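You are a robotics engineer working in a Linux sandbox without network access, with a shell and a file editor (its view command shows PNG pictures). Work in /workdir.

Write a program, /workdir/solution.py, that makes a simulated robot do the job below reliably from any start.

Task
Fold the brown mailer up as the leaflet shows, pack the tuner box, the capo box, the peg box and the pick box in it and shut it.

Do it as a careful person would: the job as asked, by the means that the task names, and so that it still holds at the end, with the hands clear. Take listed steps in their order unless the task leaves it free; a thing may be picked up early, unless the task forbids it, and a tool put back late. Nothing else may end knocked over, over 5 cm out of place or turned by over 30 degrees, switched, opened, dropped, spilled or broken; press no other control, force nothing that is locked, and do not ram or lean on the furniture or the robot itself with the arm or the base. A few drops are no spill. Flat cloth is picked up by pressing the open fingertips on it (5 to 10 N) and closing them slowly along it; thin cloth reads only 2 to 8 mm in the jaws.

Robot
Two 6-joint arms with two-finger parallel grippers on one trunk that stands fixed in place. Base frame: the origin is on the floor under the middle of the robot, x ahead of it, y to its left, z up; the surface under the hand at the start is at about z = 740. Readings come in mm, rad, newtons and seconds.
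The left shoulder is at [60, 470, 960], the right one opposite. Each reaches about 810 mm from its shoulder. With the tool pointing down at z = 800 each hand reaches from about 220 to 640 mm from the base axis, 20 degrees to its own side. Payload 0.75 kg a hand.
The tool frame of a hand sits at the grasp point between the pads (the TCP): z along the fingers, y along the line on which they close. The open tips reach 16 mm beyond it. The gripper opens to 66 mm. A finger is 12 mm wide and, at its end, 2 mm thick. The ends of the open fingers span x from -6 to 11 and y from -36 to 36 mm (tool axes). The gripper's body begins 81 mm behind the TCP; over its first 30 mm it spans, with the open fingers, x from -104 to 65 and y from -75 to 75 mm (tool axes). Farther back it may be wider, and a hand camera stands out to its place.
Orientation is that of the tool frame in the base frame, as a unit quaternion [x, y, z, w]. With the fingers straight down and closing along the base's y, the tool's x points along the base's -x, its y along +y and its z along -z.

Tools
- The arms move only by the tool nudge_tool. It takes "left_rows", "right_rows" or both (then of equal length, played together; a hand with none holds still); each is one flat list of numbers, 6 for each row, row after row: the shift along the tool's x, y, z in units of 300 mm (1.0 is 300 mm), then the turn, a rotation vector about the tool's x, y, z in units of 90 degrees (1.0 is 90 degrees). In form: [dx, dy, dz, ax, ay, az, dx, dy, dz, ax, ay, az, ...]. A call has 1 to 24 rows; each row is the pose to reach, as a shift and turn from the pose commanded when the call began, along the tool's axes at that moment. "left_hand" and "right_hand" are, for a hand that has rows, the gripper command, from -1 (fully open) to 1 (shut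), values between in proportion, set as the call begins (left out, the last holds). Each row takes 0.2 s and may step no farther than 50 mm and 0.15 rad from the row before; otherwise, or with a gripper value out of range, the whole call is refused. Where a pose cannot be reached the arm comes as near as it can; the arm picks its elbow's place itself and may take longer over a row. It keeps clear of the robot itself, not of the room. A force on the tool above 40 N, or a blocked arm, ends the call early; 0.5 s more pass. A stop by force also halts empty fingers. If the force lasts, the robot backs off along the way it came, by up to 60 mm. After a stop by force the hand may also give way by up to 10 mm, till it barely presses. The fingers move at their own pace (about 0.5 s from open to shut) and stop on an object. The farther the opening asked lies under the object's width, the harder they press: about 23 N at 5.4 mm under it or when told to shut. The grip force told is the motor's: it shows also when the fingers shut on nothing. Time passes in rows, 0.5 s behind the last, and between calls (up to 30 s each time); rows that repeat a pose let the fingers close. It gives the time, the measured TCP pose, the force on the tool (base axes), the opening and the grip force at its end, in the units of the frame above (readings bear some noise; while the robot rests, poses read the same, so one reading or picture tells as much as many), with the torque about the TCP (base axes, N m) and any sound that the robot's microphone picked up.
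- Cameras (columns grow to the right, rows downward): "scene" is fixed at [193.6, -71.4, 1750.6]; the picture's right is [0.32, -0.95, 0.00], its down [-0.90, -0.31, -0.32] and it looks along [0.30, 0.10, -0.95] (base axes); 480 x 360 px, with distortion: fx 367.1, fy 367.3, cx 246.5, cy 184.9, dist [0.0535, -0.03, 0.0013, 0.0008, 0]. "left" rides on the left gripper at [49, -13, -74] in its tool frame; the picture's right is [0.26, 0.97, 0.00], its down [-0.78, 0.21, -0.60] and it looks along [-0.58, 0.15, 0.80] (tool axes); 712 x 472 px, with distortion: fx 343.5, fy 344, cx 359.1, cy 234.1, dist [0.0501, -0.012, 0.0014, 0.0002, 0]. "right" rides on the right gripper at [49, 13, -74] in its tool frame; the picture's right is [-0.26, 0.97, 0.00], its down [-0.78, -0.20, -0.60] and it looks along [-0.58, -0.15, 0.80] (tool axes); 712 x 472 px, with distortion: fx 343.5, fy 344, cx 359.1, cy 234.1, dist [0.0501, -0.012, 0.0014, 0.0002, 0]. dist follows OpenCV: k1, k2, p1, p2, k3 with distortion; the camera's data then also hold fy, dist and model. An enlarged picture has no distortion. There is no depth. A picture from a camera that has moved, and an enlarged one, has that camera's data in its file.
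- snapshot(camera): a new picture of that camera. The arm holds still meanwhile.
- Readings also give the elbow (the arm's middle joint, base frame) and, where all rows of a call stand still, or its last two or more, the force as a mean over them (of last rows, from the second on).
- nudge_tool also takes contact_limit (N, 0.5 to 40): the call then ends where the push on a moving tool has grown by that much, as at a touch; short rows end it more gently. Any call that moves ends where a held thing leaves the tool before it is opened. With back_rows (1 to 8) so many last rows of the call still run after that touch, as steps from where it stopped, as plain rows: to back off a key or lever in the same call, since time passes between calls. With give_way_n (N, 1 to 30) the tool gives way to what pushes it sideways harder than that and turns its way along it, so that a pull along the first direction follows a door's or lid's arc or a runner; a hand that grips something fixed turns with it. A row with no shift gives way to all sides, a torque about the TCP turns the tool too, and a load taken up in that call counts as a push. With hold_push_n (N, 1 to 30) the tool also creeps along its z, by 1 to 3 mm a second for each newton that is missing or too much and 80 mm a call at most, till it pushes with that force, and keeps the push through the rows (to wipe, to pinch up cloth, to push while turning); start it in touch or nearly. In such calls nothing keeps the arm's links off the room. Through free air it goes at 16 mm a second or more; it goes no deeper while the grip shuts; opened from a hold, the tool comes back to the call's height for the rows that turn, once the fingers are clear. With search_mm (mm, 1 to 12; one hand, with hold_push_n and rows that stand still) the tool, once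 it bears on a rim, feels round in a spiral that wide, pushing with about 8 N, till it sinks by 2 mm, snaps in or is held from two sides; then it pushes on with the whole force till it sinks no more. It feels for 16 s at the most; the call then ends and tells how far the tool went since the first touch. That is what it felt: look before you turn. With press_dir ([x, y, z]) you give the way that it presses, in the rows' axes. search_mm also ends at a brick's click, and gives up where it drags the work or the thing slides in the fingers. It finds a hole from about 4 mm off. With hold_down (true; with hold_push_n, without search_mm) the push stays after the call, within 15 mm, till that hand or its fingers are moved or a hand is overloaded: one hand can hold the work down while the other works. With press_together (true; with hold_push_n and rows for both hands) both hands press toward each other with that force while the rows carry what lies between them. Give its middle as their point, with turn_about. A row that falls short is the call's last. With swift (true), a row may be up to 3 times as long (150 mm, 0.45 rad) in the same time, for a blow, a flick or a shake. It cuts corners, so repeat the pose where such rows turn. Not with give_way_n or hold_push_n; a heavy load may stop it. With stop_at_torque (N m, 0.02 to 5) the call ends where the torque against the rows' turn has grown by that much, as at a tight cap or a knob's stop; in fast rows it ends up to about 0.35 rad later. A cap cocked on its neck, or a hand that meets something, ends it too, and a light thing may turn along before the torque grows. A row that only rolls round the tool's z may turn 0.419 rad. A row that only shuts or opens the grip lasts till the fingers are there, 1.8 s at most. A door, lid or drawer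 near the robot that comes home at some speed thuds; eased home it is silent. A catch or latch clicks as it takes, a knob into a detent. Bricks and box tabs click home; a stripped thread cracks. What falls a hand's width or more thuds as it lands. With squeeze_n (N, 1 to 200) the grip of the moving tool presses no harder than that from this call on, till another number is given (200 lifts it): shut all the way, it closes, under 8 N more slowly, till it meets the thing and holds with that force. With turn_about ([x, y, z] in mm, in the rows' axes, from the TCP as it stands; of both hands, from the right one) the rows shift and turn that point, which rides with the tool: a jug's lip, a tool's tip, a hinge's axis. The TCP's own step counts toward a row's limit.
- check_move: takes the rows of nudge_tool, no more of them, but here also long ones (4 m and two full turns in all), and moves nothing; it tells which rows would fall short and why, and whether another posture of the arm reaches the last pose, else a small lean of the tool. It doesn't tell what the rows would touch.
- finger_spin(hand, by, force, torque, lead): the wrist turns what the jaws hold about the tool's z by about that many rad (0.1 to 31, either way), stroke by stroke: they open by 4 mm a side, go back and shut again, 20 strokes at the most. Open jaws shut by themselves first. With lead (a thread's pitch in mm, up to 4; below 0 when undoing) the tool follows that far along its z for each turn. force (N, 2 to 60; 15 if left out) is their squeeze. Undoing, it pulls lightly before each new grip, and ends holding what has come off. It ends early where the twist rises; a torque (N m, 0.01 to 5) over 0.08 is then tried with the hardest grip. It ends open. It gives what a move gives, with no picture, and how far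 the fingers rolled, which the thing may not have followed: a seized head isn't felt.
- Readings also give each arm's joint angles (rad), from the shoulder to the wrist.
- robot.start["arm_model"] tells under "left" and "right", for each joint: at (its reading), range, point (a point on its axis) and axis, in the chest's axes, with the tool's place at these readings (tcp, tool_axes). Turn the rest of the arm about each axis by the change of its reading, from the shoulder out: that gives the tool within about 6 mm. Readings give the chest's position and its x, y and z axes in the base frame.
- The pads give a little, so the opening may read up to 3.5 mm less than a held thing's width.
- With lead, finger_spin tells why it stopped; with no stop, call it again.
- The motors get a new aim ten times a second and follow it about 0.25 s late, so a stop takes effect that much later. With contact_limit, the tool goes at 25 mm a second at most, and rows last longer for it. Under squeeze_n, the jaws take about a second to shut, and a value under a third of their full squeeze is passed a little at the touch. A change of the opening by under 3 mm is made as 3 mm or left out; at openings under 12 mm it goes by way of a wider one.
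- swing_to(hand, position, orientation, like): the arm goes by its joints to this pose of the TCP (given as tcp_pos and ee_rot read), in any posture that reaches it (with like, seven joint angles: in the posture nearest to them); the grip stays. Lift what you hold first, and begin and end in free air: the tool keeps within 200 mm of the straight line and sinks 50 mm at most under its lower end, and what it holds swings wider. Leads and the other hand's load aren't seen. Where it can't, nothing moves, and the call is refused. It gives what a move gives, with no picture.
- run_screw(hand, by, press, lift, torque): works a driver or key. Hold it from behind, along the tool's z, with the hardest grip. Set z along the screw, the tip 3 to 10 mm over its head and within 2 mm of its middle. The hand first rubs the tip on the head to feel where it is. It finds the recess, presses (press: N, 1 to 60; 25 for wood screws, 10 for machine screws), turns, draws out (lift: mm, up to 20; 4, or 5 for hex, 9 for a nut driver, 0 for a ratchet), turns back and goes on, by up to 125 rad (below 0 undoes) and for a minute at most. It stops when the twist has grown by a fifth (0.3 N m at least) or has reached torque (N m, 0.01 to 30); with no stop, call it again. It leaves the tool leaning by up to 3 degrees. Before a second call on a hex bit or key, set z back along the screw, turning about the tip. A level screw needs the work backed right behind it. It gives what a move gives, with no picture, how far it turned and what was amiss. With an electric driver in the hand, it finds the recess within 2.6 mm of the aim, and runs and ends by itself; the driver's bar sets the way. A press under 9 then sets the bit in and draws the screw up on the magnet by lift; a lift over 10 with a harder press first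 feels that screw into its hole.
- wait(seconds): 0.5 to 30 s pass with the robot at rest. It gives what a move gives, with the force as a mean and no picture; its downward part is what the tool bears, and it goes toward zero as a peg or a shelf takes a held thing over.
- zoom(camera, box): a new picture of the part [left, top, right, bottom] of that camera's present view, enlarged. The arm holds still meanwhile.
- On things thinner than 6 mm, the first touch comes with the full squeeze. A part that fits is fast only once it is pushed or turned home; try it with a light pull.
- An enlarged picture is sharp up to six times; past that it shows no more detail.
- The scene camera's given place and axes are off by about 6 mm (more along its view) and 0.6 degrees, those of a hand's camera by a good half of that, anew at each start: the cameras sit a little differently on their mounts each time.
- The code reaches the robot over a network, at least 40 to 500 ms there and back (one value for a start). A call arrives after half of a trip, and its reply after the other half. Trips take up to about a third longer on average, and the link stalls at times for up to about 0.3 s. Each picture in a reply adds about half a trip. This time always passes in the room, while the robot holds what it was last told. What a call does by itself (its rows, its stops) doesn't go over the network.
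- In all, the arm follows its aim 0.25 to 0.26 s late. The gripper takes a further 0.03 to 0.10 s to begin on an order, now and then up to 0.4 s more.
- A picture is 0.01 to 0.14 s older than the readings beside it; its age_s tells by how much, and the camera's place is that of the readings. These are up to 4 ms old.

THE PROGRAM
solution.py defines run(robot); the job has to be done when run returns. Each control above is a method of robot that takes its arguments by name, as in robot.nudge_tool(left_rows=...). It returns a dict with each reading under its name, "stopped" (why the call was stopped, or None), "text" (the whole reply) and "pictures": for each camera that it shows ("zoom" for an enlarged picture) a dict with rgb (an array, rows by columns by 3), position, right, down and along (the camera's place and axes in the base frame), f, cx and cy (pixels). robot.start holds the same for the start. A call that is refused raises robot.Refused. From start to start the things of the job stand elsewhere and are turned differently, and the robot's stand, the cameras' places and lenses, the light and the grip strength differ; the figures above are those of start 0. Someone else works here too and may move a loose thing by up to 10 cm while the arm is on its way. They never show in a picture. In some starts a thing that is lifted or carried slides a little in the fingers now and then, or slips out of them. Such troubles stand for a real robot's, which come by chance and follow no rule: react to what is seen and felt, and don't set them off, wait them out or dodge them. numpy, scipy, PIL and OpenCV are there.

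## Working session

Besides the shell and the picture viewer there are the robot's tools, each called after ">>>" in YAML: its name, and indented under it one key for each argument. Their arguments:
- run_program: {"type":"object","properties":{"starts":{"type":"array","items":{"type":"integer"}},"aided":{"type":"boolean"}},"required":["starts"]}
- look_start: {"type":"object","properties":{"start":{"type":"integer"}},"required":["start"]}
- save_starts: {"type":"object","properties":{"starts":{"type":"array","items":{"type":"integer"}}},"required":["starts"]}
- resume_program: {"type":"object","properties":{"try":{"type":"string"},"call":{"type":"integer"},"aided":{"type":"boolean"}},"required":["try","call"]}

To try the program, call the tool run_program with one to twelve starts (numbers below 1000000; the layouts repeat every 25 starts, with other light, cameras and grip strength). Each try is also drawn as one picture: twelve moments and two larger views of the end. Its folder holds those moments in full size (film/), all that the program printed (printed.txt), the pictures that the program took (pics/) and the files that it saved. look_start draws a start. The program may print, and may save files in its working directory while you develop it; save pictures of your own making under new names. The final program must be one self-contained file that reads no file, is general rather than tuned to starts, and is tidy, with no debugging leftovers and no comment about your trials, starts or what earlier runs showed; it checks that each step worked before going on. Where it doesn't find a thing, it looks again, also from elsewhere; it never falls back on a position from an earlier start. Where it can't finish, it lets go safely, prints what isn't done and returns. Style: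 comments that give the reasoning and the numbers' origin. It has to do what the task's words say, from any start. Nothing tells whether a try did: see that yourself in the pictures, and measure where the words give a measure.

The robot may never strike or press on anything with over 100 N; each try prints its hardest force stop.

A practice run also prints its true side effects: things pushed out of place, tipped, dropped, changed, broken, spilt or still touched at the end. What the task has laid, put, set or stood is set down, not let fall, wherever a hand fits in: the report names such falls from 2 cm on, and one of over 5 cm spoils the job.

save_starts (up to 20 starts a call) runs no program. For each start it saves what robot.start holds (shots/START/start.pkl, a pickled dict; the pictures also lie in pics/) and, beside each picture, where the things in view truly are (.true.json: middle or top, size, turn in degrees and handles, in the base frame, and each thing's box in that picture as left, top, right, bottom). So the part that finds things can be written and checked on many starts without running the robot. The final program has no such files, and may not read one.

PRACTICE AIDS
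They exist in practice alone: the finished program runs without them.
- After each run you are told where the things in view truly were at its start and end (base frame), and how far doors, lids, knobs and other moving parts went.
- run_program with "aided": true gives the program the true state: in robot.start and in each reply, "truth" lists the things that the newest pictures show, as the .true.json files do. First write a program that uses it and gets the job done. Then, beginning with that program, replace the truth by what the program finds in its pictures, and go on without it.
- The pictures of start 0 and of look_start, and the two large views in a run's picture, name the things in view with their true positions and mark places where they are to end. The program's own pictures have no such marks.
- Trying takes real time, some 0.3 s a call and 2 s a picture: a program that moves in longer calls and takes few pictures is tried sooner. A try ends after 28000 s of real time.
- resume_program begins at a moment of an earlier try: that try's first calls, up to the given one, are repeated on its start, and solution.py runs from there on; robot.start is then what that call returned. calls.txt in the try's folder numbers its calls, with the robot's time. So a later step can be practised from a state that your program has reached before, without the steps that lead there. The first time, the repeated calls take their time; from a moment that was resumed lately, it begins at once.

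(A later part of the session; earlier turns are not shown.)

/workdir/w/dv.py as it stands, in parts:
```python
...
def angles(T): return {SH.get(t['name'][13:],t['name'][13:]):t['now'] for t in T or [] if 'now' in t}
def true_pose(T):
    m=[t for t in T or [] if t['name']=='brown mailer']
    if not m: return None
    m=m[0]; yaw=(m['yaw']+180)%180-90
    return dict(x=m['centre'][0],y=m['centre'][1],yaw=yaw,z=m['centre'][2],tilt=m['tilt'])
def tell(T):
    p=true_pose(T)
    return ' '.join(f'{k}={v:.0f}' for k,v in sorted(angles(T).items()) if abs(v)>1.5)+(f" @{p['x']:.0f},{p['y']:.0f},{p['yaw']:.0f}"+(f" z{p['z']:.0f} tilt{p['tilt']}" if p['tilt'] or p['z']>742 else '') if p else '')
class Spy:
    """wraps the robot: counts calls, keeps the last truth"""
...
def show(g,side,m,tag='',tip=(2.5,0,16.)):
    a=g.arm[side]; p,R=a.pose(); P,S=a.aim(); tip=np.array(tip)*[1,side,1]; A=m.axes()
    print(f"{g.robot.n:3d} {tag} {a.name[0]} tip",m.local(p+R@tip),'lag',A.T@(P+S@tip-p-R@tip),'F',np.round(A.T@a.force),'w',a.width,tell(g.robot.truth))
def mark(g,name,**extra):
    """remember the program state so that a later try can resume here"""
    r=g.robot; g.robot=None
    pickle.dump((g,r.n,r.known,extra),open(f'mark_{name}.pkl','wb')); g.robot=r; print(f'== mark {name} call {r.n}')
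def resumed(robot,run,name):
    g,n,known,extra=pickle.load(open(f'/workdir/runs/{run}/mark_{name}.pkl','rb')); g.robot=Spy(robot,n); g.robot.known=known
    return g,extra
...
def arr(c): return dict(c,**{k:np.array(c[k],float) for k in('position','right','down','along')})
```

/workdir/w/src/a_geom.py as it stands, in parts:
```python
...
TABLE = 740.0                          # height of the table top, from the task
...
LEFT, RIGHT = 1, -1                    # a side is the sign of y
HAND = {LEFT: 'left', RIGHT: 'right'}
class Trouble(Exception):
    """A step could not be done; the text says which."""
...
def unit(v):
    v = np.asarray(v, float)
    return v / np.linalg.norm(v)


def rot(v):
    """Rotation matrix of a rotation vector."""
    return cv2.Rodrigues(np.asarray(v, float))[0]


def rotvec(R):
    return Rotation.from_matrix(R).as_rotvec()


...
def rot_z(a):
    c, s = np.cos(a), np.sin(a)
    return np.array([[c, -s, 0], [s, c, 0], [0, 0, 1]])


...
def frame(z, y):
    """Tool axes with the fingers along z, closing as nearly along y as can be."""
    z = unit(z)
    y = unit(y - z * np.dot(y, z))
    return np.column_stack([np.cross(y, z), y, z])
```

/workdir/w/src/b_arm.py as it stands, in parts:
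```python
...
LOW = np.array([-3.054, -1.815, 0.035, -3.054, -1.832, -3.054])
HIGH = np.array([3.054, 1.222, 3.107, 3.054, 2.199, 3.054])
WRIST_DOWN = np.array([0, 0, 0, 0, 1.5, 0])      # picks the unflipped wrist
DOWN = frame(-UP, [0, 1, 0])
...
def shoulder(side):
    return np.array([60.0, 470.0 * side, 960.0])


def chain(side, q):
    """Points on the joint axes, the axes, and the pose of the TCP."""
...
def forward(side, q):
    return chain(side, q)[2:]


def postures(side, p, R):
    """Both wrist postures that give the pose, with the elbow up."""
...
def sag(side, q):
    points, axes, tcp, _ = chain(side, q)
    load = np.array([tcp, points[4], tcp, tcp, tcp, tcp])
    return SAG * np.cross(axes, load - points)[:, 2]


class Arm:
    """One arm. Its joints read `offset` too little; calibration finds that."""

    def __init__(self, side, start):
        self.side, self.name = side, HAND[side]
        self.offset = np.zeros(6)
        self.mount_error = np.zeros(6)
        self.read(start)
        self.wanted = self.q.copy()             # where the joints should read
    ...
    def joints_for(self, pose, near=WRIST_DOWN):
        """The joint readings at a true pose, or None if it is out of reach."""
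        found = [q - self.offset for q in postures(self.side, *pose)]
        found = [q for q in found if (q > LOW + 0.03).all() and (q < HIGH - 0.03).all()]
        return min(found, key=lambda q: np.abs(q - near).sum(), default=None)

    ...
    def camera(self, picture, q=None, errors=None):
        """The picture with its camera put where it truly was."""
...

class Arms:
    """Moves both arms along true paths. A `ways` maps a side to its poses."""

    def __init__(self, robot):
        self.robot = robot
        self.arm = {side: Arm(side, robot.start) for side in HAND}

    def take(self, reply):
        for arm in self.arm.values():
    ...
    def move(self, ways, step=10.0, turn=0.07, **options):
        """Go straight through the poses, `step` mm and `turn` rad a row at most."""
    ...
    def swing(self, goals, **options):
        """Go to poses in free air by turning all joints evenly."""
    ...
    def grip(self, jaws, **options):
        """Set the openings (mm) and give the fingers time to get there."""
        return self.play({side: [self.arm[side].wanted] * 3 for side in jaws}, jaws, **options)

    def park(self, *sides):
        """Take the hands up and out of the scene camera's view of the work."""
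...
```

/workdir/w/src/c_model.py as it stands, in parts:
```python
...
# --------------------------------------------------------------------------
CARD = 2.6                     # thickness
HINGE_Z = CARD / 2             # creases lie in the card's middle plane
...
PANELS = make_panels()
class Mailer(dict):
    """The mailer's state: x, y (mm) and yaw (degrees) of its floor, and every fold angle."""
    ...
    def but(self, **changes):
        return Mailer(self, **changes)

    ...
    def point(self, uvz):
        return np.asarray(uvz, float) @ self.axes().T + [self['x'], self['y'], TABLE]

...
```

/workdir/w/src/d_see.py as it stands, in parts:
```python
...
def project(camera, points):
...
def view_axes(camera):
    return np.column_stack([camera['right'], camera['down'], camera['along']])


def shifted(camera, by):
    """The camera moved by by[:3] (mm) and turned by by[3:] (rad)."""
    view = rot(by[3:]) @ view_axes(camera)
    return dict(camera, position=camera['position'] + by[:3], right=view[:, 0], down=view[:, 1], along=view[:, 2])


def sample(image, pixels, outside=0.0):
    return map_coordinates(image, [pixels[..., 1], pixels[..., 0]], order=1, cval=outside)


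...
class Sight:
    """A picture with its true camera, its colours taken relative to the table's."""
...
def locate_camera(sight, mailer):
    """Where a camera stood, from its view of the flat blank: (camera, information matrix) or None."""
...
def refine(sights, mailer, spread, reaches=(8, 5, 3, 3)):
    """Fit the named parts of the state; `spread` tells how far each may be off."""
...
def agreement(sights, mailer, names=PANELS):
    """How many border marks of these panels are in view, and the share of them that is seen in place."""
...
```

```bash
cd /workdir/w; cat > /tmp/a.py <<'EOF'
import sys; sys.path.insert(0,'/workdir/w')
from dv import *
for st in (18,12,7):
    D=pickle.load(open(f'/workdir/runs/015_start{st}/cal.pkl','rb')); m=Mailer(true_pose(D['start']['truth']))
    arms={s:Arm(s,D['start']) for s in HAND}; V=[]; prev={s:arms[s].joints_for((np.array([290,390*s,1010.]),DOWN)) for s in HAND}
    for s,q,c in D['shots']:
        d,H=locate_camera(Sight(c),m); cov=np.linalg.inv(H)*.25+np.diag([.3**2]*3+[.001**2]*3)
        V.append((s,q,c,d,np.linalg.cholesky(np.linalg.inv(cov)).T,np.sign(q-prev[s]))); prev[s]=q
    for mode in ('','b','t','k','g','s','bt'):
        on=lambda k,v:[x if k in mode else x*1e-5 for x in v]
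        one=np.r_[.02,.01,.015,.05,.04,.05,[3.]*3,[.005]*3,on('b',[5,5,5]),on('t',[.01,.01]),on('k',[.005]*6),on('g',[.005]*6),on('s',[.01]*6)]; N=len(one)
        sig=np.r_[one,one,8,8,.02]
        def res(x,raw=False):
            T=rot_z(x[-1]); o=m.point([0,0,0]); out=[x/sig]; R=[]
            for s,q,c,d,W,sg in V:
                e=x[:N] if s==1 else x[N:2*N]
                k=arms[s].camera(c,q+sg*e[17:23]+np.tanh(sag(s,q)*2000)*e[23:29]+(q-1)*e[29:35],e[:12]); P=T@(d['position']-o)+o+[x[-3],x[-2],0]; A=T@view_axes(d)
                B=rot([*e[15:17],0]); kp=B@(k['position']-shoulder(s))+shoulder(s)+e[12:15]
                r=np.r_[kp-P,rotvec(B@view_axes(k)@A.T)]; out.append(W@r)
                tip=forward(s,q+e[:6])[0]; R.append(np.r_[r[:3]+np.cross(r[3:],tip-P),np.degrees(r[3:])])
            return np.array(R) if raw else np.concatenate(out)
        o=least_squares(res,sig*0,x_scale=sig,loss='soft_l1',f_scale=3,max_nfev=12); x=o.x; R=res(x,True)
        print(st,mode,'rms',np.sqrt(np.mean(o.fun[len(sig):]**2)).round(2),'pose',x[-3:]*[1,1,57],'tip res',np.round(R.std(0),2).tolist(),*[(e[12:]*np.r_[1,1,1,[1000]*20])[one[12:]>1e-3] for e in (x[:N],x[N:2*N])])
EOF
time python3 /tmp/a.py
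```

```text
18  rms 1.91 pose [1.9 3.4 0.8] tip res [0.56, 0.83, 0.28, 0.22, 0.11, 0.1] [] []
18 b rms 1.35 pose [2.4 1.7 0.7] tip res [0.46, 0.68, 0.29, 0.07, 0.1, 0.1] [ 1.2 -3.1  1.4] [-2.2  2.4  0.6]
18 t rms 1.6 pose [1.5 3.  0.9] tip res [0.55, 0.79, 0.26, 0.14, 0.09, 0.09] [ 4.7 -6.9] [0.7 0. ]
18 k rms 1.85 pose [2.  3.6 0.9] tip res [0.54, 0.84, 0.28, 0.21, 0.11, 0.09] [-0.1  0.2  0.3 -0.  -0.   0.6] [-0.4 -0.4  0.2 -0.5 -0.3  1. ]
18 g rms 1.86 pose [1.9 3.4 0.9] tip res [0.57, 0.84, 0.29, 0.2, 0.1, 0.1] [ 0.   0.9 -0.6  0.2 -1.4 -0. ] [ 0.  -0.5  0.7  0.3 -0.3  0. ]
18 s rms 1.63 pose [2.5 3.1 0.8] tip res [0.45, 0.79, 0.35, 0.18, 0.09, 0.08] [ -6.5 -14.   -6.2   2.3  -2.3  -1.1] [-4.  -3.1  0.5 -0.3 -0.1  1.1]
18 bt rms 1.15 pose [2.5 1.7 0.8] tip res [0.22, 0.62, 0.25, 0.07, 0.05, 0.1] [ 1.1 -2.9  1.1  4.3 -1.9] [-2.1  2.2  1.1  1.1  3.4]
12  rms 1.11 pose [-4.   5.2  0.2] tip res [0.31, 0.37, 0.46, 0.1, 0.08, 0.07] [] []
12 b rms 0.88 pose [-2.6  3.1  0.1] tip res [0.27, 0.31, 0.41, 0.06, 0.07, 0.07] [ 1.1 -1.6  2. ] [-0.1  0.4 -0.1]
12 t rms 1.0 pose [-4.2  5.   0.3] tip res [0.36, 0.42, 0.49, 0.08, 0.09, 0.08] [ 3.7 -0.4] [ 0.3 -0.8]
12 k rms 1.09 pose [-4.   5.3  0.2] tip res [0.3, 0.38, 0.45, 0.1, 0.08, 0.07] [ 0.1 -0.1 -0.3 -0.7  0.3  0.8] [-0.4  0.1  0.1 -0.2 -0.1  0.4]
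12 g rms 1.07 pose [-4.   5.1  0.2] tip res [0.34, 0.39, 0.48, 0.09, 0.09, 0.07] [ 0.  -0.1 -0.3 -0.4 -1.3  0. ] [-0.  -0.2  0.6  0.1 -0.5 -0. ]
12 s rms 1.01 pose [-3.9  5.7  0.3] tip res [0.33, 0.39, 0.42, 0.09, 0.06, 0.07] [-2.1 -2.6 -4.1  0.4 -2.5  0.4] [-4.2 -3.5 -1.   0.5 -0.5  0.4]
12 bt rms 0.82 pose [-2.7  3.1  0.1] tip res [0.27, 0.31, 0.42, 0.05, 0.07, 0.07] [ 1.1 -1.7  1.7  2.8  1.4] [-0.1  0.4  0.   0.3  1.4]
7  rms 1.55 pose [-0.4 -4.7 -0.7] tip res [0.62, 0.49, 0.29, 0.19, 0.11, 0.09] [] []
7 b rms 1.27 pose [ 0.3 -3.5 -0.4] tip res [0.7, 0.31, 0.27, 0.07, 0.13, 0.09] [-2.5 -1.7  0.8] [ 2.4  3.2 -0.6]
7 t rms 1.09 pose [-0.1 -3.7 -0.8] tip res [0.38, 0.35, 0.34, 0.11, 0.08, 0.07] [1.7 5.4] [ -2.7 -12.1]
7 k rms 1.5 pose [-0.3 -4.7 -0.7] tip res [0.62, 0.48, 0.33, 0.17, 0.1, 0.08] [-0.2 -0.2  0.1  0.1 -0.6  0.4] [-0.4 -0.3  0.1 -0.4 -0.4  0.6]
7 g rms 1.51 pose [-0.4 -4.7 -0.7] tip res [0.62, 0.5, 0.3, 0.17, 0.1, 0.08] [ 0.  -0.7  0.6 -0.5 -0.3 -0. ] [-0.  -0.1  0.   0.1 -1.2  0. ]
7 s rms 1.4 pose [ 0.1 -4.2 -0.7] tip res [0.57, 0.43, 0.32, 0.16, 0.11, 0.07] [-1.1  0.8  1.4 -0.8 -0.8  0.8] [-3.4 -5.4  0.1  1.7  0.2  0.5]
7 bt rms 0.89 pose [ 0.7 -2.9 -0.6] tip res [0.25, 0.3, 0.31, 0.08, 0.08, 0.07] [-2.4 -1.3  1.3  0.6  7. ] [ 2.1  2.5 -0.5 -2.6 -8.1]
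real	1m20.413s
user	1m42.203s
sys	0m0.209s
```

```bash
cd /workdir/w; python3 - <<'EOF'
s=open('src/b_arm.py').read()
a=s.index('class Arm:'); b=s.index('class Arms:')
new='''# What calibration finds for an arm, and how large each part may be: joint zeros
# (rad), the shoulder's place (mm) and lean (rad), the camera's place and turn.
ERROR_SPREAD = np.array([0.02, 0.01, 0.015, 0.05, 0.04, 0.05, 3, 3, 3, 0.007, 0.007,
                         3, 3, 3, 0.005, 0.005, 0.005])


class Arm:
    """One arm: its readings, its last command and its calibration."""

    def __init__(self, side, start):
        self.side, self.name = side, HAND[side]
        self.errors = np.zeros(len(ERROR_SPREAD))
        self.read(start)
        self.wanted = self.q.copy()             # what the joints should read
        self.command = self.q + sag(side, self.q)
        self.in_step = False                    # is `command` known exactly?
        picture = start['pictures'][self.name]
        p, R = forward(side, self.q)
        view = np.column_stack([picture['right'], picture['down'], picture['along']])
        self.mount = R.T @ (picture['position'] - p), Rotation.from_matrix(R.T @ view).as_matrix()

    def read(self, reply):
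        """Take the readings; the TCP reading refines the rounded joint angles."""
        q = np.delete(np.array(reply[self.name + '_joint angles']), 2)
        p = np.array(reply[self.name + '_tcp_pos'])
        R = Rotation.from_quat(reply[self.name + '_ee_rot']).as_matrix()
        points, axes, tcp, tool = chain(self.side, q)
        J = np.vstack([np.cross(axes, tcp - points).T, 100 * axes.T, 30 * np.eye(6)])
        miss = np.r_[p - tcp, 100 * rotvec(R @ tool.T), np.zeros(6)]
        self.q = q + np.linalg.lstsq(J, miss, rcond=None)[0]
        self.width = reply[self.name + '_width']
        self.force = np.array(reply[self.name + '_wrist_force'])

    def pose(self, q=None, errors=None):
        """Where the TCP truly is at these joint readings (by default the present ones)."""
        errors = self.errors if errors is None else errors
        p, R = forward(self.side, (self.q if q is None else q) + errors[:6])
        lean, top = rot([*errors[9:11], 0]), shoulder(self.side)
        return lean @ (p - top) + top + errors[6:9], lean @ R

    def aim(self):
        """Where the TCP was last sent."""
        return self.pose(self.wanted)

    def joints_for(self, pose, near=WRIST_DOWN):
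        """The joint readings at a true pose, or None if it is out of reach."""
        lean, top = rot([*self.errors[9:11], 0]).T, shoulder(self.side)
        found = postures(self.side, lean @ (pose[0] - top - self.errors[6:9]) + top, lean @ pose[1])
        found = [q - self.errors[:6] for q in found]
        found = [q for q in found if (q > LOW + 0.03).all() and (q < HIGH - 0.03).all()]
        return min(found, key=lambda q: np.abs(q - near).sum(), default=None)

    def need_joints(self, pose, near=WRIST_DOWN):
        q = self.joints_for(pose, near)
        if q is None:
            raise Trouble('the %s hand cannot reach %s' % (self.name, np.round(pose[0])))
        return q

    def camera(self, picture, q=None, errors=None):
        """The picture with its camera put where it truly was."""
        errors = self.errors if errors is None else errors
        p, R = self.pose(q, errors)
        view = R @ rot(errors[14:]) @ self.mount[1]
        return dict(picture, position=p + R @ (self.mount[0] + errors[11:14]),
                    right=view[:, 0], down=view[:, 1], along=view[:, 2])


'''
open('src/b_arm.py','w').write(s[:a]+new+s[b:])
EOF
cat > src/e_look.py <<'EOF'
from d_see import *
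# --------------------------------------------------------------------------
# Looking and calibrating.
# --------------------------------------------------------------------------
POSE = ('x', 'y', 'yaw')

# Views of the flat blank for calibration, as for the left hand: lean of the
# fingers toward the robot and toward the other side (as slopes), roll (rad),
# the camera's distance, and how far left of the middle it looks. They differ
# in every joint and span the postures in which the hands then work.
CALIBRATION_VIEWS = ((0, 0.35, 0, 330, 60), (-0.1, 0.5, 1.5, 280, 30), (0, 1.2, 1.5, 260, 90),
                     (0, 1.4, 0, 260, 90), (0.3, 1.0, 0.4, 260, 20), (-0.5, 0.9, -1.3, 260, 60),
                     (0.3, 0.3, -1.2, 280, 110), (-0.6, 0.1, 2.4, 260, 110))


def find_blank(sight):
    """The flat blank anywhere within reach, by matching its shape on a map of the table."""
    cell, reach = 4.0, 75                       # mm; cells from the middle to the farthest corner
    xs, ys = np.arange(-100, 900, cell), np.arange(-600, 600, cell)
    ground = np.stack([*np.meshgrid(xs, ys, indexing='ij'), np.full((len(xs), len(ys)), TABLE)], -1)
    brown = sample(sight.brown, project(sight.camera, ground), np.nan)
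    brown = np.nan_to_num(np.clip(brown / 0.2, 0, 1) * 2 - 1).astype(np.float32)
    best = -np.inf, None
    for yaw in range(-180, 180, 4):
        shape = np.zeros((2 * reach + 1,) * 2, np.uint8)
        for _, _, _, outline in PANELS.values():
            corners = np.array(outline) @ rot_z(np.radians(yaw))[:2, :2].T / cell + reach
            cv2.fillPoly(shape, [np.round(corners[:, ::-1]).astype(np.int32)], 1)
        # Only a band each side of the outline counts, so the wooden floor gains nothing.
        brush = np.ones((7, 7), np.uint8)
        pattern = 2.0 * shape - cv2.erode(shape, brush) - cv2.dilate(shape, brush)
        score = cv2.matchTemplate(brown, pattern.astype(np.float32), cv2.TM_CCORR)
        i, j = np.unravel_index(score.argmax(), score.shape)
        if score[i, j] > best[0]:
            best = score[i, j], Mailer(x=xs[i + reach], y=ys[j + reach], yaw=float(yaw))
    return refine([sight], best[1], dict(x=10, y=10, yaw=5))


class Eyes(Arms):
    """The arms with their cameras and what is known of the mailer."""

    def __init__(self, robot):
        super().__init__(robot)
        self.scene = dict(robot.start['pictures']['scene'])
        self.scene_error = np.zeros(6)
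        self.mailer = None

    def overview(self):
        return Sight(shifted(self.robot.snapshot(camera='scene')['pictures']['scene'], self.scene_error))

    def close_view(self, points):
        """An enlarged scene picture that just holds these points."""
        pixels = project(shifted(self.scene, self.scene_error), points)
        size = np.array(self.scene['rgb'].shape[1::-1], float)
        middle = (pixels.max(0) + pixels.min(0)) / 2
        half = size / 2 * np.clip(((np.ptp(pixels, axis=0) + 12) / size).max(), 1 / 6, 1)
        middle = np.clip(middle, half, size - half)
        box = [int(round(v)) for v in (*(middle - half), *(middle + half))]
        return Sight(shifted(self.robot.zoom(camera='scene', box=box)['pictures']['zoom'], self.scene_error))

    def mailer_view(self, mailer=None, names=PANELS):
        placed = (mailer or self.mailer).placed()
        return self.close_view([placed[n][0] @ [*p, 0] + placed[n][1] for n in names for p in PANELS[n][3]])

    def hand_view(self, side):
        arm = self.arm[side]
        return Sight(arm.camera(self.robot.snapshot(camera=arm.name)['pictures'][arm.name]))

    def look_for_blank(self):
        """Find the flat blank with the scene camera. Returns the close view too."""
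        for _ in range(3):
            rough = find_blank(self.overview())
            sight = self.mailer_view(rough)
            located = locate_camera(sight, rough)
            if located:
                return refine([sight], rough, dict(x=10, y=10, yaw=5)), sight
            self.park()
        raise Trouble('the flat mailer was not found')

    def calibration_views(self, side, blank):
        arm, views = self.arm[side], []
        for back, across, roll, distance, v in CALIBRATION_VIEWS:
            R = frame([-back, -side * across, -1], [0, 1, 0]) @ rot_z(side * roll)
            eye = blank.point([20, 0, 0]) + [0, side * v, 0] - distance * R @ unit([-0.35, 0, 0.93])
            eye[0] = max(eye[0], 270)           # off the robot's deck
            p = eye - R @ arm.mount[0]
            p[2] = max(p[2], TABLE + 100)
            while (q := arm.joints_for((p, R))) is None or q[2] < 0.6:
                p += [-3, 10 * side, 0]         # back toward the shoulder till the elbow is bent
                if abs(p[1]) > 400:
                    break
            else:
                self.swing({side: (p, R)})
                sight = self.hand_view(side)
                located = locate_camera(sight, blank)
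                if located:
                    # Edge noise of half a pixel, plus what the arm model can't explain.
                    spread = np.linalg.inv(located[1]) / 4 + np.diag([0.3] * 3 + [0.001] * 3) ** 2
                    views.append((arm, arm.q.copy(), located[0], np.linalg.cholesky(np.linalg.inv(spread)).T))
        self.park(side)
        return views

    def calibrate(self):
        """Use the flat blank as a target to find the errors of both arms and all cameras."""
        n = len(ERROR_SPREAD)
        spread = np.r_[ERROR_SPREAD, ERROR_SPREAD, 10, 10, 0.02]
        for _ in range(4):
            blank, sight = self.look_for_blank()
            views = {side: self.calibration_views(side, blank) for side in HAND}
            after, _ = self.look_for_blank()
            if max(abs(after[k] - blank[k]) for k in POSE) > 1 or min(map(len, views.values())) < 5:
                continue                        # it was moved meanwhile, or badly seen
            middle = blank.point([0, 0, 0])

            def corrected(camera, x):
                """A camera located against the blank, when the blank truly lies x[-3:] farther."""
                lever = camera['position'] - middle
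                return shifted(camera, np.r_[rot_z(x[-1]) @ lever - lever + [x[-3], x[-2], 0], 0, 0, x[-1]])

            def misses(x):
                out = [x / spread]
                for arm, q, located, weight in views[LEFT] + views[RIGHT]:
                    model = arm.camera({}, q, x[:n] if arm.side == LEFT else x[n:2 * n])
                    seen = corrected(located, x)
                    out.append(weight @ np.r_[model['position'] - seen['position'],
                                              rotvec(view_axes(model) @ view_axes(seen).T)])
                return np.concatenate(out)

            fit = least_squares(misses, 0 * spread, x_scale=spread, loss='soft_l1', f_scale=3, max_nfev=12)
            if np.median(np.abs(fit.fun[len(spread):])) > 2:
                continue
            x = fit.x
            self.arm[LEFT].errors, self.arm[RIGHT].errors = x[:n], x[n:2 * n]
            seen, told = corrected(locate_camera(sight, blank)[0], x), sight.camera
            self.scene_error = np.r_[seen['position'] - told['position'], rotvec(view_axes(seen) @ view_axes(told).T)]
            self.mailer = blank.but(x=blank['x'] + x[-3], y=blank['y'] + x[-2], yaw=blank['yaw'] + np.degrees(x[-1]))
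            return
        raise Trouble('the arms could not be calibrated on the flat mailer')


EOF
cat > /tmp/a.py <<'EOF'
import sys; sys.path.insert(0,'/workdir/w')
from dv import *
import json
for st in range(25):
    S=pickle.load(open(f'/workdir/shots/{st}/start.pkl','rb')); T=json.load(open(f'/workdir/shots/{st}/pics/000_scene.true.json'))['things']; t=time.time()
    m=find_blank(Sight(arr(S['pictures']['scene']))); p=true_pose(T)
    print(st,np.array([m[k]-p[k] for k in POSE]),round(time.time()-t,1),end='; ')
EOF
python3 /tmp/a.py
```

```text
0 [1.  4.4 0.2] 0.3; 1 [ 4.9 -8.1 -0.8] 0.3; 2 [-7.3 -1.1 -0.1] 0.3; 3 [-16.3  -7.4   0.4] 0.3; 4 [-12.4  19.2   0.2] 0.3; 5 [ 1.5 -6.2  0.1] 0.3; 6 [-1.3 -1.   0.3] 0.3; 7 [-11.8   4.   -0. ] 0.3; 8 [ 4.4 -7.3  0.1] 0.3; 9 [12.2  2.3 -0. ] 0.3; 10 [ 1.5 -2.6  0.1] 0.3; 11 [6.7 9.6 0. ] 0.3; 12 [-6.3  2.5 -0.2] 0.3; 13 [  2.4 -11.2  -0.9] 0.3; 14 [ 6.9 -1.  -1.1] 0.3; 15 [-3.5 -3.  -0.5] 0.3; 16 [10.6  1.5 -0.1] 0.3; 17 [-15.    3.8   0.2] 0.3; 18 [4.4 8.7 0.4] 0.3; 19 [-0.3 -0.1  0.1] 0.3; 20 [ 6.3  3.9 -0.2] 0.3; 21 [ 4.9 -8.8 -1. ] 0.3; 22 [-0.1 -5.   0.4] 0.3; 23 [ 0.1  5.7 -0.2] 0.3; 24 [5.8 3.1 0.1] 0.3; 
```

```bash
cd /workdir/w; sed -i 's/spread = np.r_\[ERROR_SPREAD, ERROR_SPREAD, 10, 10, 0.02\]/spread = np.r_[ERROR_SPREAD, ERROR_SPREAD, 12, 12, 0.02]/' src/e_look.py
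cat > src/f_fold.py <<'EOF'
from e_look import *
# --------------------------------------------------------------------------
# Folding. Poses are given in the mailer's axes as for the left hand.
# --------------------------------------------------------------------------
U, V = np.array([1.0, 0, 0]), np.array([0, 1.0, 0])
OPEN, SHUT = 66.0, 0.0
TIP = np.array([2.5, 0, 16])           # the shut fingertips, in the tool's axes
WORK = dict(x=342.0, y=0.0, yaw=0.0)


def finger(width, which=1):
    """The inner edge of one fingertip, in the tool's axes."""
    return TIP + [0, which * width / 2, 0]


def leaning(out, back=0.0, jaws=V):
    """Fingers down, the wrist leaning `out` degrees to the hand's side and `back` toward the robot."""
    return frame([sin(back) / cos(back), -sin(out) / cos(out), -1], jaws)


class Folder(Eyes):

    def at(self, side, uvz, R, tip=TIP):
        return self.mailer.tcp(side, uvz, R, tip)

    def slide(self, goal):
        """Drag the mailer with a fingertip each side; they grip it better than the table does."""
        R = leaning(30)
        self.swing({s: self.at(s, (0, 65, 70), R) for s in HAND}, jaws={s: SHUT for s in HAND})
        self.move({s: [self.at(s, (0, 65, z), R) for z in (8, CARD - 5)] for s in HAND})
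        start, ways = self.mailer, {s: [] for s in HAND}
        for t in np.linspace(0, 1, 6):
            self.mailer = start.but(**{k: start[k] + t * (goal[k] - start[k]) for k in POSE})
            for s in HAND:
                ways[s].append(self.at(s, (0, 65, CARD - 5), R))
        self.move(ways, step=8)
        self.move({s: [self.at(s, (0, 65, z), R) for z in (8, 70)] for s in HAND})

    def track(self, **spread):
        sight = self.mailer_view()
        self.mailer = refine([sight], self.mailer, dict(dict(x=5, y=5, yaw=3), **spread), (12, 8, 5, 3, 3))
        return sight


EOF
cat >> dv.py <<'EOF'
def st(m): return ' '.join(f'{k}={v:.1f}' if k in POSE else f'{k}={v:.0f}' for k,v in m.items() if k in POSE or abs(v)>1)
def seen(g,tag='',**spread):
    s=g.track(**spread); print(f'{g.robot.n:3d} {tag} SEEN',st(g.mailer),'agree %d %.2f'%agreement([s],g.mailer),'| TRUE',tell(g.robot.truth)); return s
def keep(g,name,s=None,m=None):
    s=s or g.mailer_view(); pickle.dump((s.camera,m or g.mailer,g.robot.truth),open(f'pic_{name}.pkl','wb')); return s
EOF
cd ..; cat > solution.py <<'EOF'
import sys
sys.path.insert(0,'/workdir/w')
from dv import *
def run(robot):
    g=Folder(Spy(robot)); g.park(); g.calibrate(); print(st(g.mailer),tell(g.robot.truth),g.scene_error); seen(g)
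    g.slide(WORK); g.park(); seen(g); mark(g,'flat')
    w=64; P=finger(w,-1)+[0,-1,0]
    def pose(a,z): return g.at(LEFT,(0,151.5,z),rot(U*np.radians(a))@DOWN,P)
    def sh(t): show(g,LEFT,g.mailer,t,P)
    g.swing({LEFT:pose(-3,50)},jaws={LEFT:w}); g.move({LEFT:[pose(-3,8)]}); sh('hover')
    g.move({LEFT:[pose(-3,-4)]},step=4); sh('down')
    g.grip({LEFT:SHUT},squeeze_n=4); sh('shut'); g.grip({LEFT:SHUT}); sh('shut')
    for a in (10,25,40,50):
        g.move({LEFT:[pose(a,-4)]},turn=.05); sh(a)
    g.close_view([g.mailer.point(p) for p in ((-60,100,0),(60,220,50))])
    g.grip({LEFT:OPEN}); sh('open'); g.move({LEFT:[pose(50,30),pose(20,90)]}); g.park(LEFT); seen(g,innerL=20)
EOF
```

```text
(no output)
```

>>> run_program:
  starts: [18]
  aided: true

```text
start 18: the program ran to its end; ended at 158 s after 67 calls; force stops 0; side effects: none; picture: runs/016_start18/film.png
truly, at the start (base frame, mm): brown mailer middle [335.0, 63.0, 741.0], turned -85.0 degrees; tuner box middle [410.0, 318.0, 750.0], turned -73.0 degrees; brown mailer inside top [339.0, 63.0, 743.0], turned -85.0 degrees; capo box middle [515.0, 324.0, 749.0], turned -103.0 degrees; peg box middle [667.0, -271.0, 750.0], turned -94.0 degrees; pick box middle [432.0, -187.0, 749.0], turned -87.0 degrees; brown mailer left lid wing middle [491.0, 181.0, 741.0], turned to 0.0 degrees (shut 90.0, open 0.0); brown mailer left back ear middle [406.0, 185.0, 741.0], turned to 0.0 degrees (shut 90.0, open 0.0); brown mailer right wall top middle [349.0, -90.0, 741.0], turned to 0.0 degrees (shut 90.0, open 0.0); brown mailer right inner wall middle [352.0, -121.0, 741.0], turned to 0.0 degrees (shut 90.0, open 0.0); brown mailer right outer wall middle [346.0, -59.0, 741.0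], turned to -0.0 degrees (shut 90.0, open 0.0); brown mailer left inner wall middle [317.0, 247.0, 741.0], turned to 0.0 degrees (shut 90.0, open 0.0); brown mailer right front ear middle [263.0, -59.0, 741.0], turned to -0.0 degrees (shut 90.0, open 0.0); brown mailer left wall top middle [320.0, 216.0, 741.0], turned to 0.0 degrees (shut 90.0, open 0.0); brown mailer right back ear middle [428.0, -43.0, 741.0], turned to 0.0 degrees (shut 90.0, open 0.0); brown mailer left outer wall middle [323.0, 184.0, 741.0], turned to -0.0 degrees (shut 90.0, open 0.0)
truly, at the end (base frame, mm): brown mailer middle [345.0, 17.0, 742.0], turned -90.0 degrees; tuner box middle [410.0, 318.0, 750.0], turned -73.0 degrees; brown mailer inside top [349.0, 17.0, 743.0], turned -90.0 degrees; capo box middle [515.0, 324.0, 749.0], turned -103.0 degrees; peg box middle [667.0, -271.0, 750.0], turned -94.0 degrees; pick box middle [432.0, -187.0, 749.0], turned -87.0 degrees; brown mailer left inner wall middle [346.0, 202.0, 742.0], turned to 0.0 degrees (shut 90.0, open 0.0); brown mailer left wall top middle [346.0, 171.0, 742.0], turned to 0.9 degrees (shut 90.0, open 0.0); brown mailer right inner wall middle [344.0, -168.0, 742.0], turned to -0.0 degrees (shut 90.0, open 0.0); brown mailer left outer wall middle [346.0, 139.0, 742.0], turned to -0.0 degrees (shut 90.0, open 0.0); brown mailer left front ear middle [263.0, 132.0, 742.0], turned to 0.3 degrees (shut 90.0, open 0.0); brown mailer right wall top middle [344.0, -137.0, 742.0], turned to -0.1 degrees (shut 90.0, open 0.0); brown mailer left back ear middle [429.0, 131.0, 742.0], turned to 0.3 degrees (shut 90.0, open 0.0); brown mailer right outer wall middle [345.0, -105.0, 742.0], turned to 0.0 degrees (shut 90.0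, open 0.0); brown mailer right front ear middle [262.0, -97.0, 742.0], turned to 0.0 degrees (shut 90.0, open 0.0); brown mailer right back ear middle [427.0, -97.0, 742.0], turned to 0.0 degrees (shut 90.0, open 0.0)
truly, parts that move: brown mailer left lid wing turns from 90 (shut) to 0 (open) degrees: 0 at the start, 0 to 0.1 on the way, 0.1 at the end; brown mailer left back ear turns from 90 (shut) to 0 (open) degrees: 0 at the start, 0 to 0.3 on the way, 0.3 at the end; brown mailer right wall top turns from 90 (shut) to 0 (open) degrees: 0 at the start, -0.1 to 0 on the way, -0.1 at the end; brown mailer right inner wall turns from 90 (shut) to 0 (open) degrees: 0 at the start, 0 to 0 on the way, -0 at the end; brown mailer right outer wall turns from 90 (shut) to 0 (open) degrees: -0 at the start, -0 to 0.1 on the way, 0 at the end; brown mailer left inner wall turns from 90 (shut) to 0 (open) degrees: 0 at the start, 0 to 0 on the way, 0 at the end; brown mailer right front ear turns from 90 (shut) to 0 (open) degrees: -0 at the start, -0 to -0 on the way, 0 at the end; brown mailer left wall top turns from 90 (shut) to 0 (open) degrees: 0 at the start, 0 to 0.9 on the way, 0.9 at the end
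x=337.7 y=65.3 yaw=5.9  @335,63,5 [-8.6  1.6  0.1 -0.  -0.   0. ]
 47  SEEN x=337.8 y=65.3 yaw=5.9 agree 333 0.96 | TRUE  @335,63,5
 53  SEEN x=349.8 y=7.0 yaw=1.3 agree 333 0.96 | TRUE  @346,4,1
== mark flat call 53
 55 hover l tip [ -2.3 150.8   7.6] lag [2.3 0.7 0.4] F [-3.  2. -0.] w 64.0  @346,4,1
 56 down l tip [ -1.8 151.3   4.7] lag [ 1.8  0.2 -8.7] F [-10.   9.  23.] w 65.1  @346,4,1
 57 shut l tip [ -1.3 151.3   4.6] lag [ 1.3  0.2 -8.6] F [-5.  5. 24.] w 65.1  @346,4,1
 58 shut l tip [ -1.3 151.3   4.6] lag [ 1.3  0.2 -8.6] F [-5.  5. 23.] w 65.1  @346,4,1
 59 10 l tip [  0.2 144.    2.4] lag [-0.2  7.5 -6.4] F [-1. -3.  4.] w 41.7  @347,8,0
 60 25 l tip [ -1.1 152.6  -3.6] lag [ 1.1 -1.1 -0.4] F [-2.  2.  0.] w 2.3  @344,19,0
 61 40 l tip [ -1.6 152.7  -2. ] lag [ 1.6 -1.2 -2. ] F [-1.  2. -0.] w 0.0  @344,19,0
 62 50 l tip [ -2.2 152.6  -1.6] lag [ 2.2 -1.1 -2.4] F [-5.  8.  2.] w 0.0  @344,19,0
 64 open l tip [ -0.7 155.3   4.3] lag [ 0.7 -3.8 -8.3] F [-3.  5. 12.] w 63.2  @345,18,0
 67  SEEN x=348.8 y=20.1 yaw=0.2 innerL=1 agree 333 0.97 | TRUE  @345,17,0
```

```bash
cd /workdir; sed -i 's/^CARD = 2.6 /CARD = 3.0 /' w/src/c_model.py; cat > solution.py <<'EOF'
import sys
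sys.path.insert(0,'/workdir/w')
from dv import *
def run(robot):
    g,_=resumed(robot,'016_start18','flat')
    for a0,zz,sq in ((-1.5,-2,5),(-2,-2,5),(-1,-3,7)):
        w=66; P=finger(w,-1)+[0,-1,0]
        def pose(a,z): return g.at(LEFT,(0,149,z),rot(U*np.radians(a))@DOWN,P)
        def sh(t):
            show(g,LEFT,g.mailer,str(t)+' tilt %.1f'%np.degrees(np.arcsin(g.arm[1].pose()[1][2,1])),finger(g.arm[1].width,-1))
        g.swing({LEFT:pose(a0,50)},jaws={LEFT:w}); g.move({LEFT:[pose(a0,8)]}); sh('hover')
        g.move({LEFT:[pose(a0,zz)]},step=4); sh('down')
        g.grip({LEFT:SHUT},squeeze_n=sq); sh('shut')
        for a in (5,15,30,45):
            g.move({LEFT:[pose(a,zz)]},turn=.05); sh(a)
        g.grip({LEFT:OPEN}); sh('open'); g.move({LEFT:[pose(45,30),pose(20,90)]}); g.park(LEFT); seen(g,innerL=20)
        if g.mailer['innerL']>8: break
EOF
```

```text
(no output)
```

>>> resume_program:
  try: "runs/016_start18"
  call: 53
  aided: true

```text
start 18: the program ran to its end; ended at 190 s after 24 calls; force stops 0; side effects: none; picture: runs/017_start18/film.png
truly, at the start (base frame, mm): brown mailer middle [335.0, 63.0, 741.0], turned -85.0 degrees; tuner box middle [410.0, 318.0, 750.0], turned -73.0 degrees; brown mailer inside top [339.0, 63.0, 743.0], turned -85.0 degrees; capo box middle [515.0, 324.0, 749.0], turned -103.0 degrees; peg box middle [667.0, -271.0, 750.0], turned -94.0 degrees; pick box middle [432.0, -187.0, 749.0], turned -87.0 degrees; brown mailer left lid wing middle [491.0, 181.0, 741.0], turned to 0.0 degrees (shut 90.0, open 0.0); brown mailer left back ear middle [406.0, 185.0, 741.0], turned to 0.0 degrees (shut 90.0, open 0.0); brown mailer right wall top middle [349.0, -90.0, 741.0],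 turned to 0.0 degrees (shut 90.0, open 0.0); brown mailer right inner wall middle [352.0, -121.0, 741.0], turned to 0.0 degrees (shut 90.0, open 0.0); brown mailer right outer wall middle [346.0, -59.0, 741.0], turned to -0.0 degrees (shut 90.0, open 0.0); brown mailer left inner wall middle [317.0, 247.0, 741.0], turned to 0.0 degrees (shut 90.0, open 0.0); brown mailer right front ear middle [263.0, -59.0, 741.0], turned to -0.0 degrees (shut 90.0, open 0.0); brown mailer left wall top middle [320.0, 216.0, 741.0], turned to 0.0 degrees (shut 90.0, open 0.0); brown mailer right back ear middle [428.0, -43.0, 741.0], turned to 0.0 degrees (shut 90.0, open 0.0); brown mailer left outer wall middle [323.0, 184.0, 741.0], turned to -0.0 degrees (shut 90.0, open 0.0)
truly, at the end (base frame, mm): brown mailer middle [348.0, -2.0, 742.0], turned -90.0 degrees; tuner box middle [410.0, 318.0, 750.0], turned -73.0 degrees; brown mailer inside top [352.0, -2.0, 743.0], turned -90.0 degrees; capo box middle [515.0, 324.0, 749.0], turned -103.0 degrees; peg box middle [667.0, -271.0, 750.0], turned -94.0 degrees; pick box middle [432.0, -187.0, 749.0], turned -87.0 degrees; brown mailer left inner wall middle [347.0, 182.0, 749.0], turned to 15.8 degrees (shut 90.0, open 0.0); brown mailer right inner wall middle [349.0, -187.0, 742.0], turned to 0.0 degrees (shut 90.0, open 0.0); brown mailer left wall top middle [348.0, 152.0, 742.0], turned to -0.3 degrees (shut 90.0, open 0.0); brown mailer right wall top middle [349.0, -156.0, 742.0], turned to -0.0 degrees (shut 90.0, open 0.0); brown mailer left outer wall middle [348.0, 120.0, 742.0], turned to 0.0 degrees (shut 90.0, open 0.0); brown mailer right front ear middle [266.0, -117.0, 742.0], turned to 0.1 degrees (shut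 90.0, open 0.0); brown mailer left front ear middle [265.0, 112.0, 742.0], turned to 0.2 degrees (shut 90.0, open 0.0); brown mailer right outer wall middle [349.0, -124.0, 742.0], turned to 0.1 degrees (shut 90.0, open 0.0); brown mailer left back ear middle [430.0, 112.0, 742.0], turned to 0.3 degrees (shut 90.0, open 0.0); brown mailer right back ear middle [432.0, -116.0, 742.0], turned to 0.1 degrees (shut 90.0, open 0.0)
truly, parts that move: brown mailer left lid wing turns from 90 (shut) to 0 (open) degrees: 0 at the start, 0 to 0.1 on the way, 0.1 at the end; brown mailer left back ear turns from 90 (shut) to 0 (open) degrees: 0 at the start, 0 to 0.3 on the way, 0.3 at the end; brown mailer right wall top turns from 90 (shut) to 0 (open) degrees: 0 at the start, -0.1 to 0 on the way, -0 at the end; brown mailer right inner wall turns from 90 (shut) to 0 (open) degrees: 0 at the start, 0 to 0 on the way, 0 at the end; brown mailer right outer wall turns from 90 (shut) to 0 (open) degrees: -0 at the start, -0 to 0.1 on the way, 0.1 at the end; brown mailer left inner wall turns from 90 (shut) to 0 (open) degrees: 0 at the start, 0 to 39.2 on the way, 15.8 at the end; brown mailer right front ear turns from 90 (shut) to 0 (open) degrees: -0 at the start, -0 to 0.1 on the way, 0.1 at the end; brown mailer left wall top turns from 90 (shut) to 0 (open) degrees: 0 at the start, -1.1 to 11 on the way, -0.3 at the end
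 55 hover tilt -1.5 l tip [ -1.6 149.9   8. ] lag [ 1.6  0.2 -0.1] F [-2. -0. -1.] w 65.9  @346,4,1
 56 down tilt -1.7 l tip [ -1.  149.2   3.7] lag [ 1.   1.2 -5.7] F [-7.  7. 13.] w 65.1  @346,3,0
 57 shut tilt -1.9 l tip [ -0.2 149.8   3.9] lag [ 0.2  3.3 -6. ] F [-5.  4.  9.] w 59.7  @347,3,0
 58 5 tilt 4.3 l tip [  0.2 150.2   4. ] lag [-0.2  3.4 -5.6] F [-4.  2.  5.] w 58.9 innerL=5 topL=2 @347,2,0
 59 15 tilt 14.4 l tip [  0.4 150.    4.3] lag [-0.4  3.4 -5.1] F [-4.  4.  5.] w 58.9 innerL=10 topL=8 @347,2,0
 60 30 tilt 29.5 l tip [ -0.2 155.6   6.6] lag [ 0.2  2.3 -3.5] F [ 2. -3.  1.] w 47.6 innerL=3 @348,2,1
 61 45 tilt 45.0 l tip [ -1.2 170.   20.3] lag [ 1.2 -1.  -2.2] F [-4.  6.  1.] w 11.3 innerL=3 @348,2,1
 62 open tilt 45.4 l tip [ -0.9 153.3   5.4] lag [ 0.9 -2.9 -6. ] F [ 0. -0.  7.] w 64.0 innerL=4 @348,1,1
 65  SEEN x=351.5 y=3.7 yaw=1.0 innerL=4 agree 333 0.96 | TRUE innerL=4 @348,1,1
 67 hover tilt -1.9 l tip [ -0.9 150.    7.7] lag [0.9 0.1 0.3] F [ 2. -1. -1.] w 65.9 innerL=4 @348,1,1
 68 down tilt -2.3 l tip [ -0.1 148.6   4.1] lag [ 0.1  1.4 -6.1] F [-5.  4. 12.] w 65.9 innerL=4 @348,0,1
 69 shut tilt -2.3 l tip [  0.1 149.4   4. ] lag [-0.1  1.4 -6.1] F [-2.  3. 13.] w 64.4 innerL=4 @348,1,1
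 70 5 tilt 4.5 l tip [  0.3 149.3   4.1] lag [-0.3  2.9 -5.8] F [-6.  5.  7.] w 61.6 innerL=8 topL=3 @348,1,1
 71 15 tilt 14.5 l tip [  1.4 152.7   5. ] lag [-1.4  1.8 -5.6] F [-3.  4.  8.] w 56.6 innerL=13 topL=7 @348,0,0
 72 30 tilt 29.6 l tip [  1.4 155.    6.2] lag [-1.4  0.8 -4.3] F [-2.  5.  3.] w 52.3 innerL=25 topL=10 @348,-1,0
 73 45 tilt 44.8 l tip [  1.3 154.8   7.4] lag [-1.3  0.2 -3.4] F [ 2. -2.  3.] w 51.1 innerL=39 topL=11 @348,-1,0
 74 open tilt 45.2 l tip [  1.9 151.8   5.4] lag [-1.9 -1.5 -6.1] F [-0.  1.  5.] w 64.4 innerL=16 @349,-3,0
 77  SEEN x=352.0 y=0.8 yaw=0.8 innerL=15 agree 333 0.98 | TRUE innerL=16 @348,-2,0
```

```bash
cd /workdir; python3 - <<'EOF'
s=open('w/src/f_fold.py').read()
s=s.rstrip('\n')+'''

    def note(self, side, tag='', tip=TIP):
        pass

    def hold(self, side, u, v, out=45):
        """Pin the mailer down with shut fingertips; 6 mm of give in the arm is about 12 N."""
        R = leaning(out)
        self.swing({side: self.at(side, (u, v, 50), R)}, jaws={side: SHUT})
        self.move({side: [self.at(side, (u, v, z), R) for z in (8, CARD - 7)]})

    def lift_off(self, side, by=50):
        p, R = self.arm[side].aim()
        self.move({side: [(p + 12 * UP, R), (p + by * UP, R)]})

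    def peel(self, side, u, crease, edge, angle):
        """Lift a flat panel by pressing a fingertip on its cut edge and following its arc."""
        R, tip, r = leaning(56), finger(OPEN), edge - crease

        def arc(a, radius):
            return self.at(side, (u, crease + radius * cos(a), HINGE_Z + radius * sin(a)), R, tip)

        self.swing({side: self.at(side, (u, edge + 10, 50), R, tip)}, jaws={side: OPEN})
        self.move({side: [self.at(side, (u, edge + v, z), R, tip) for v, z in ((7, 8), (6, 0.5), (-4, 0.5))]}, step=5)
        self.note(side, 'edge', tip)
        self.move({side: [arc(a, r - 4) for a in np.linspace(0, angle, 10)[1:]]})
        self.note(side, 'up', tip)
        self.move({side: [arc(angle, r + 12)]})
        self.note(side, 'off', tip)


'''
open('w/src/f_fold.py','w').write(s)
EOF
cat >> w/dv.py <<'EOF'
def verbose(): Folder.note=lambda g,side,tag='',tip=TIP: show(g,side,g.mailer,tag,tip)
verbose()
EOF
cat > solution.py <<'EOF'
import sys
sys.path.insert(0,'/workdir/w')
from dv import *
def run(robot):
    g,_=resumed(robot,'016_start18','flat')
    for s in (LEFT,RIGHT):
        g.hold(-s,0,-118,50); g.note(-s,'hold'); g.peel(s,0,INNER_V-1,EDGE_V,55); g.note(-s,'hold'); g.lift_off(-s); g.park(); seen(g,**{'inner'+TAG[s]:20})
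    for e,n in ((-1,'frontearL'),(1,'backearL')):
        g.hold(RIGHT,e*82,30); g.note(RIGHT,'hold'); g.peel(LEFT,e*80,EAR_V,140.2,60); g.lift_off(RIGHT); g.park(); seen(g,**{n:20})
    mark(g,'peeled')
EOF
```

```text
(no output)
```

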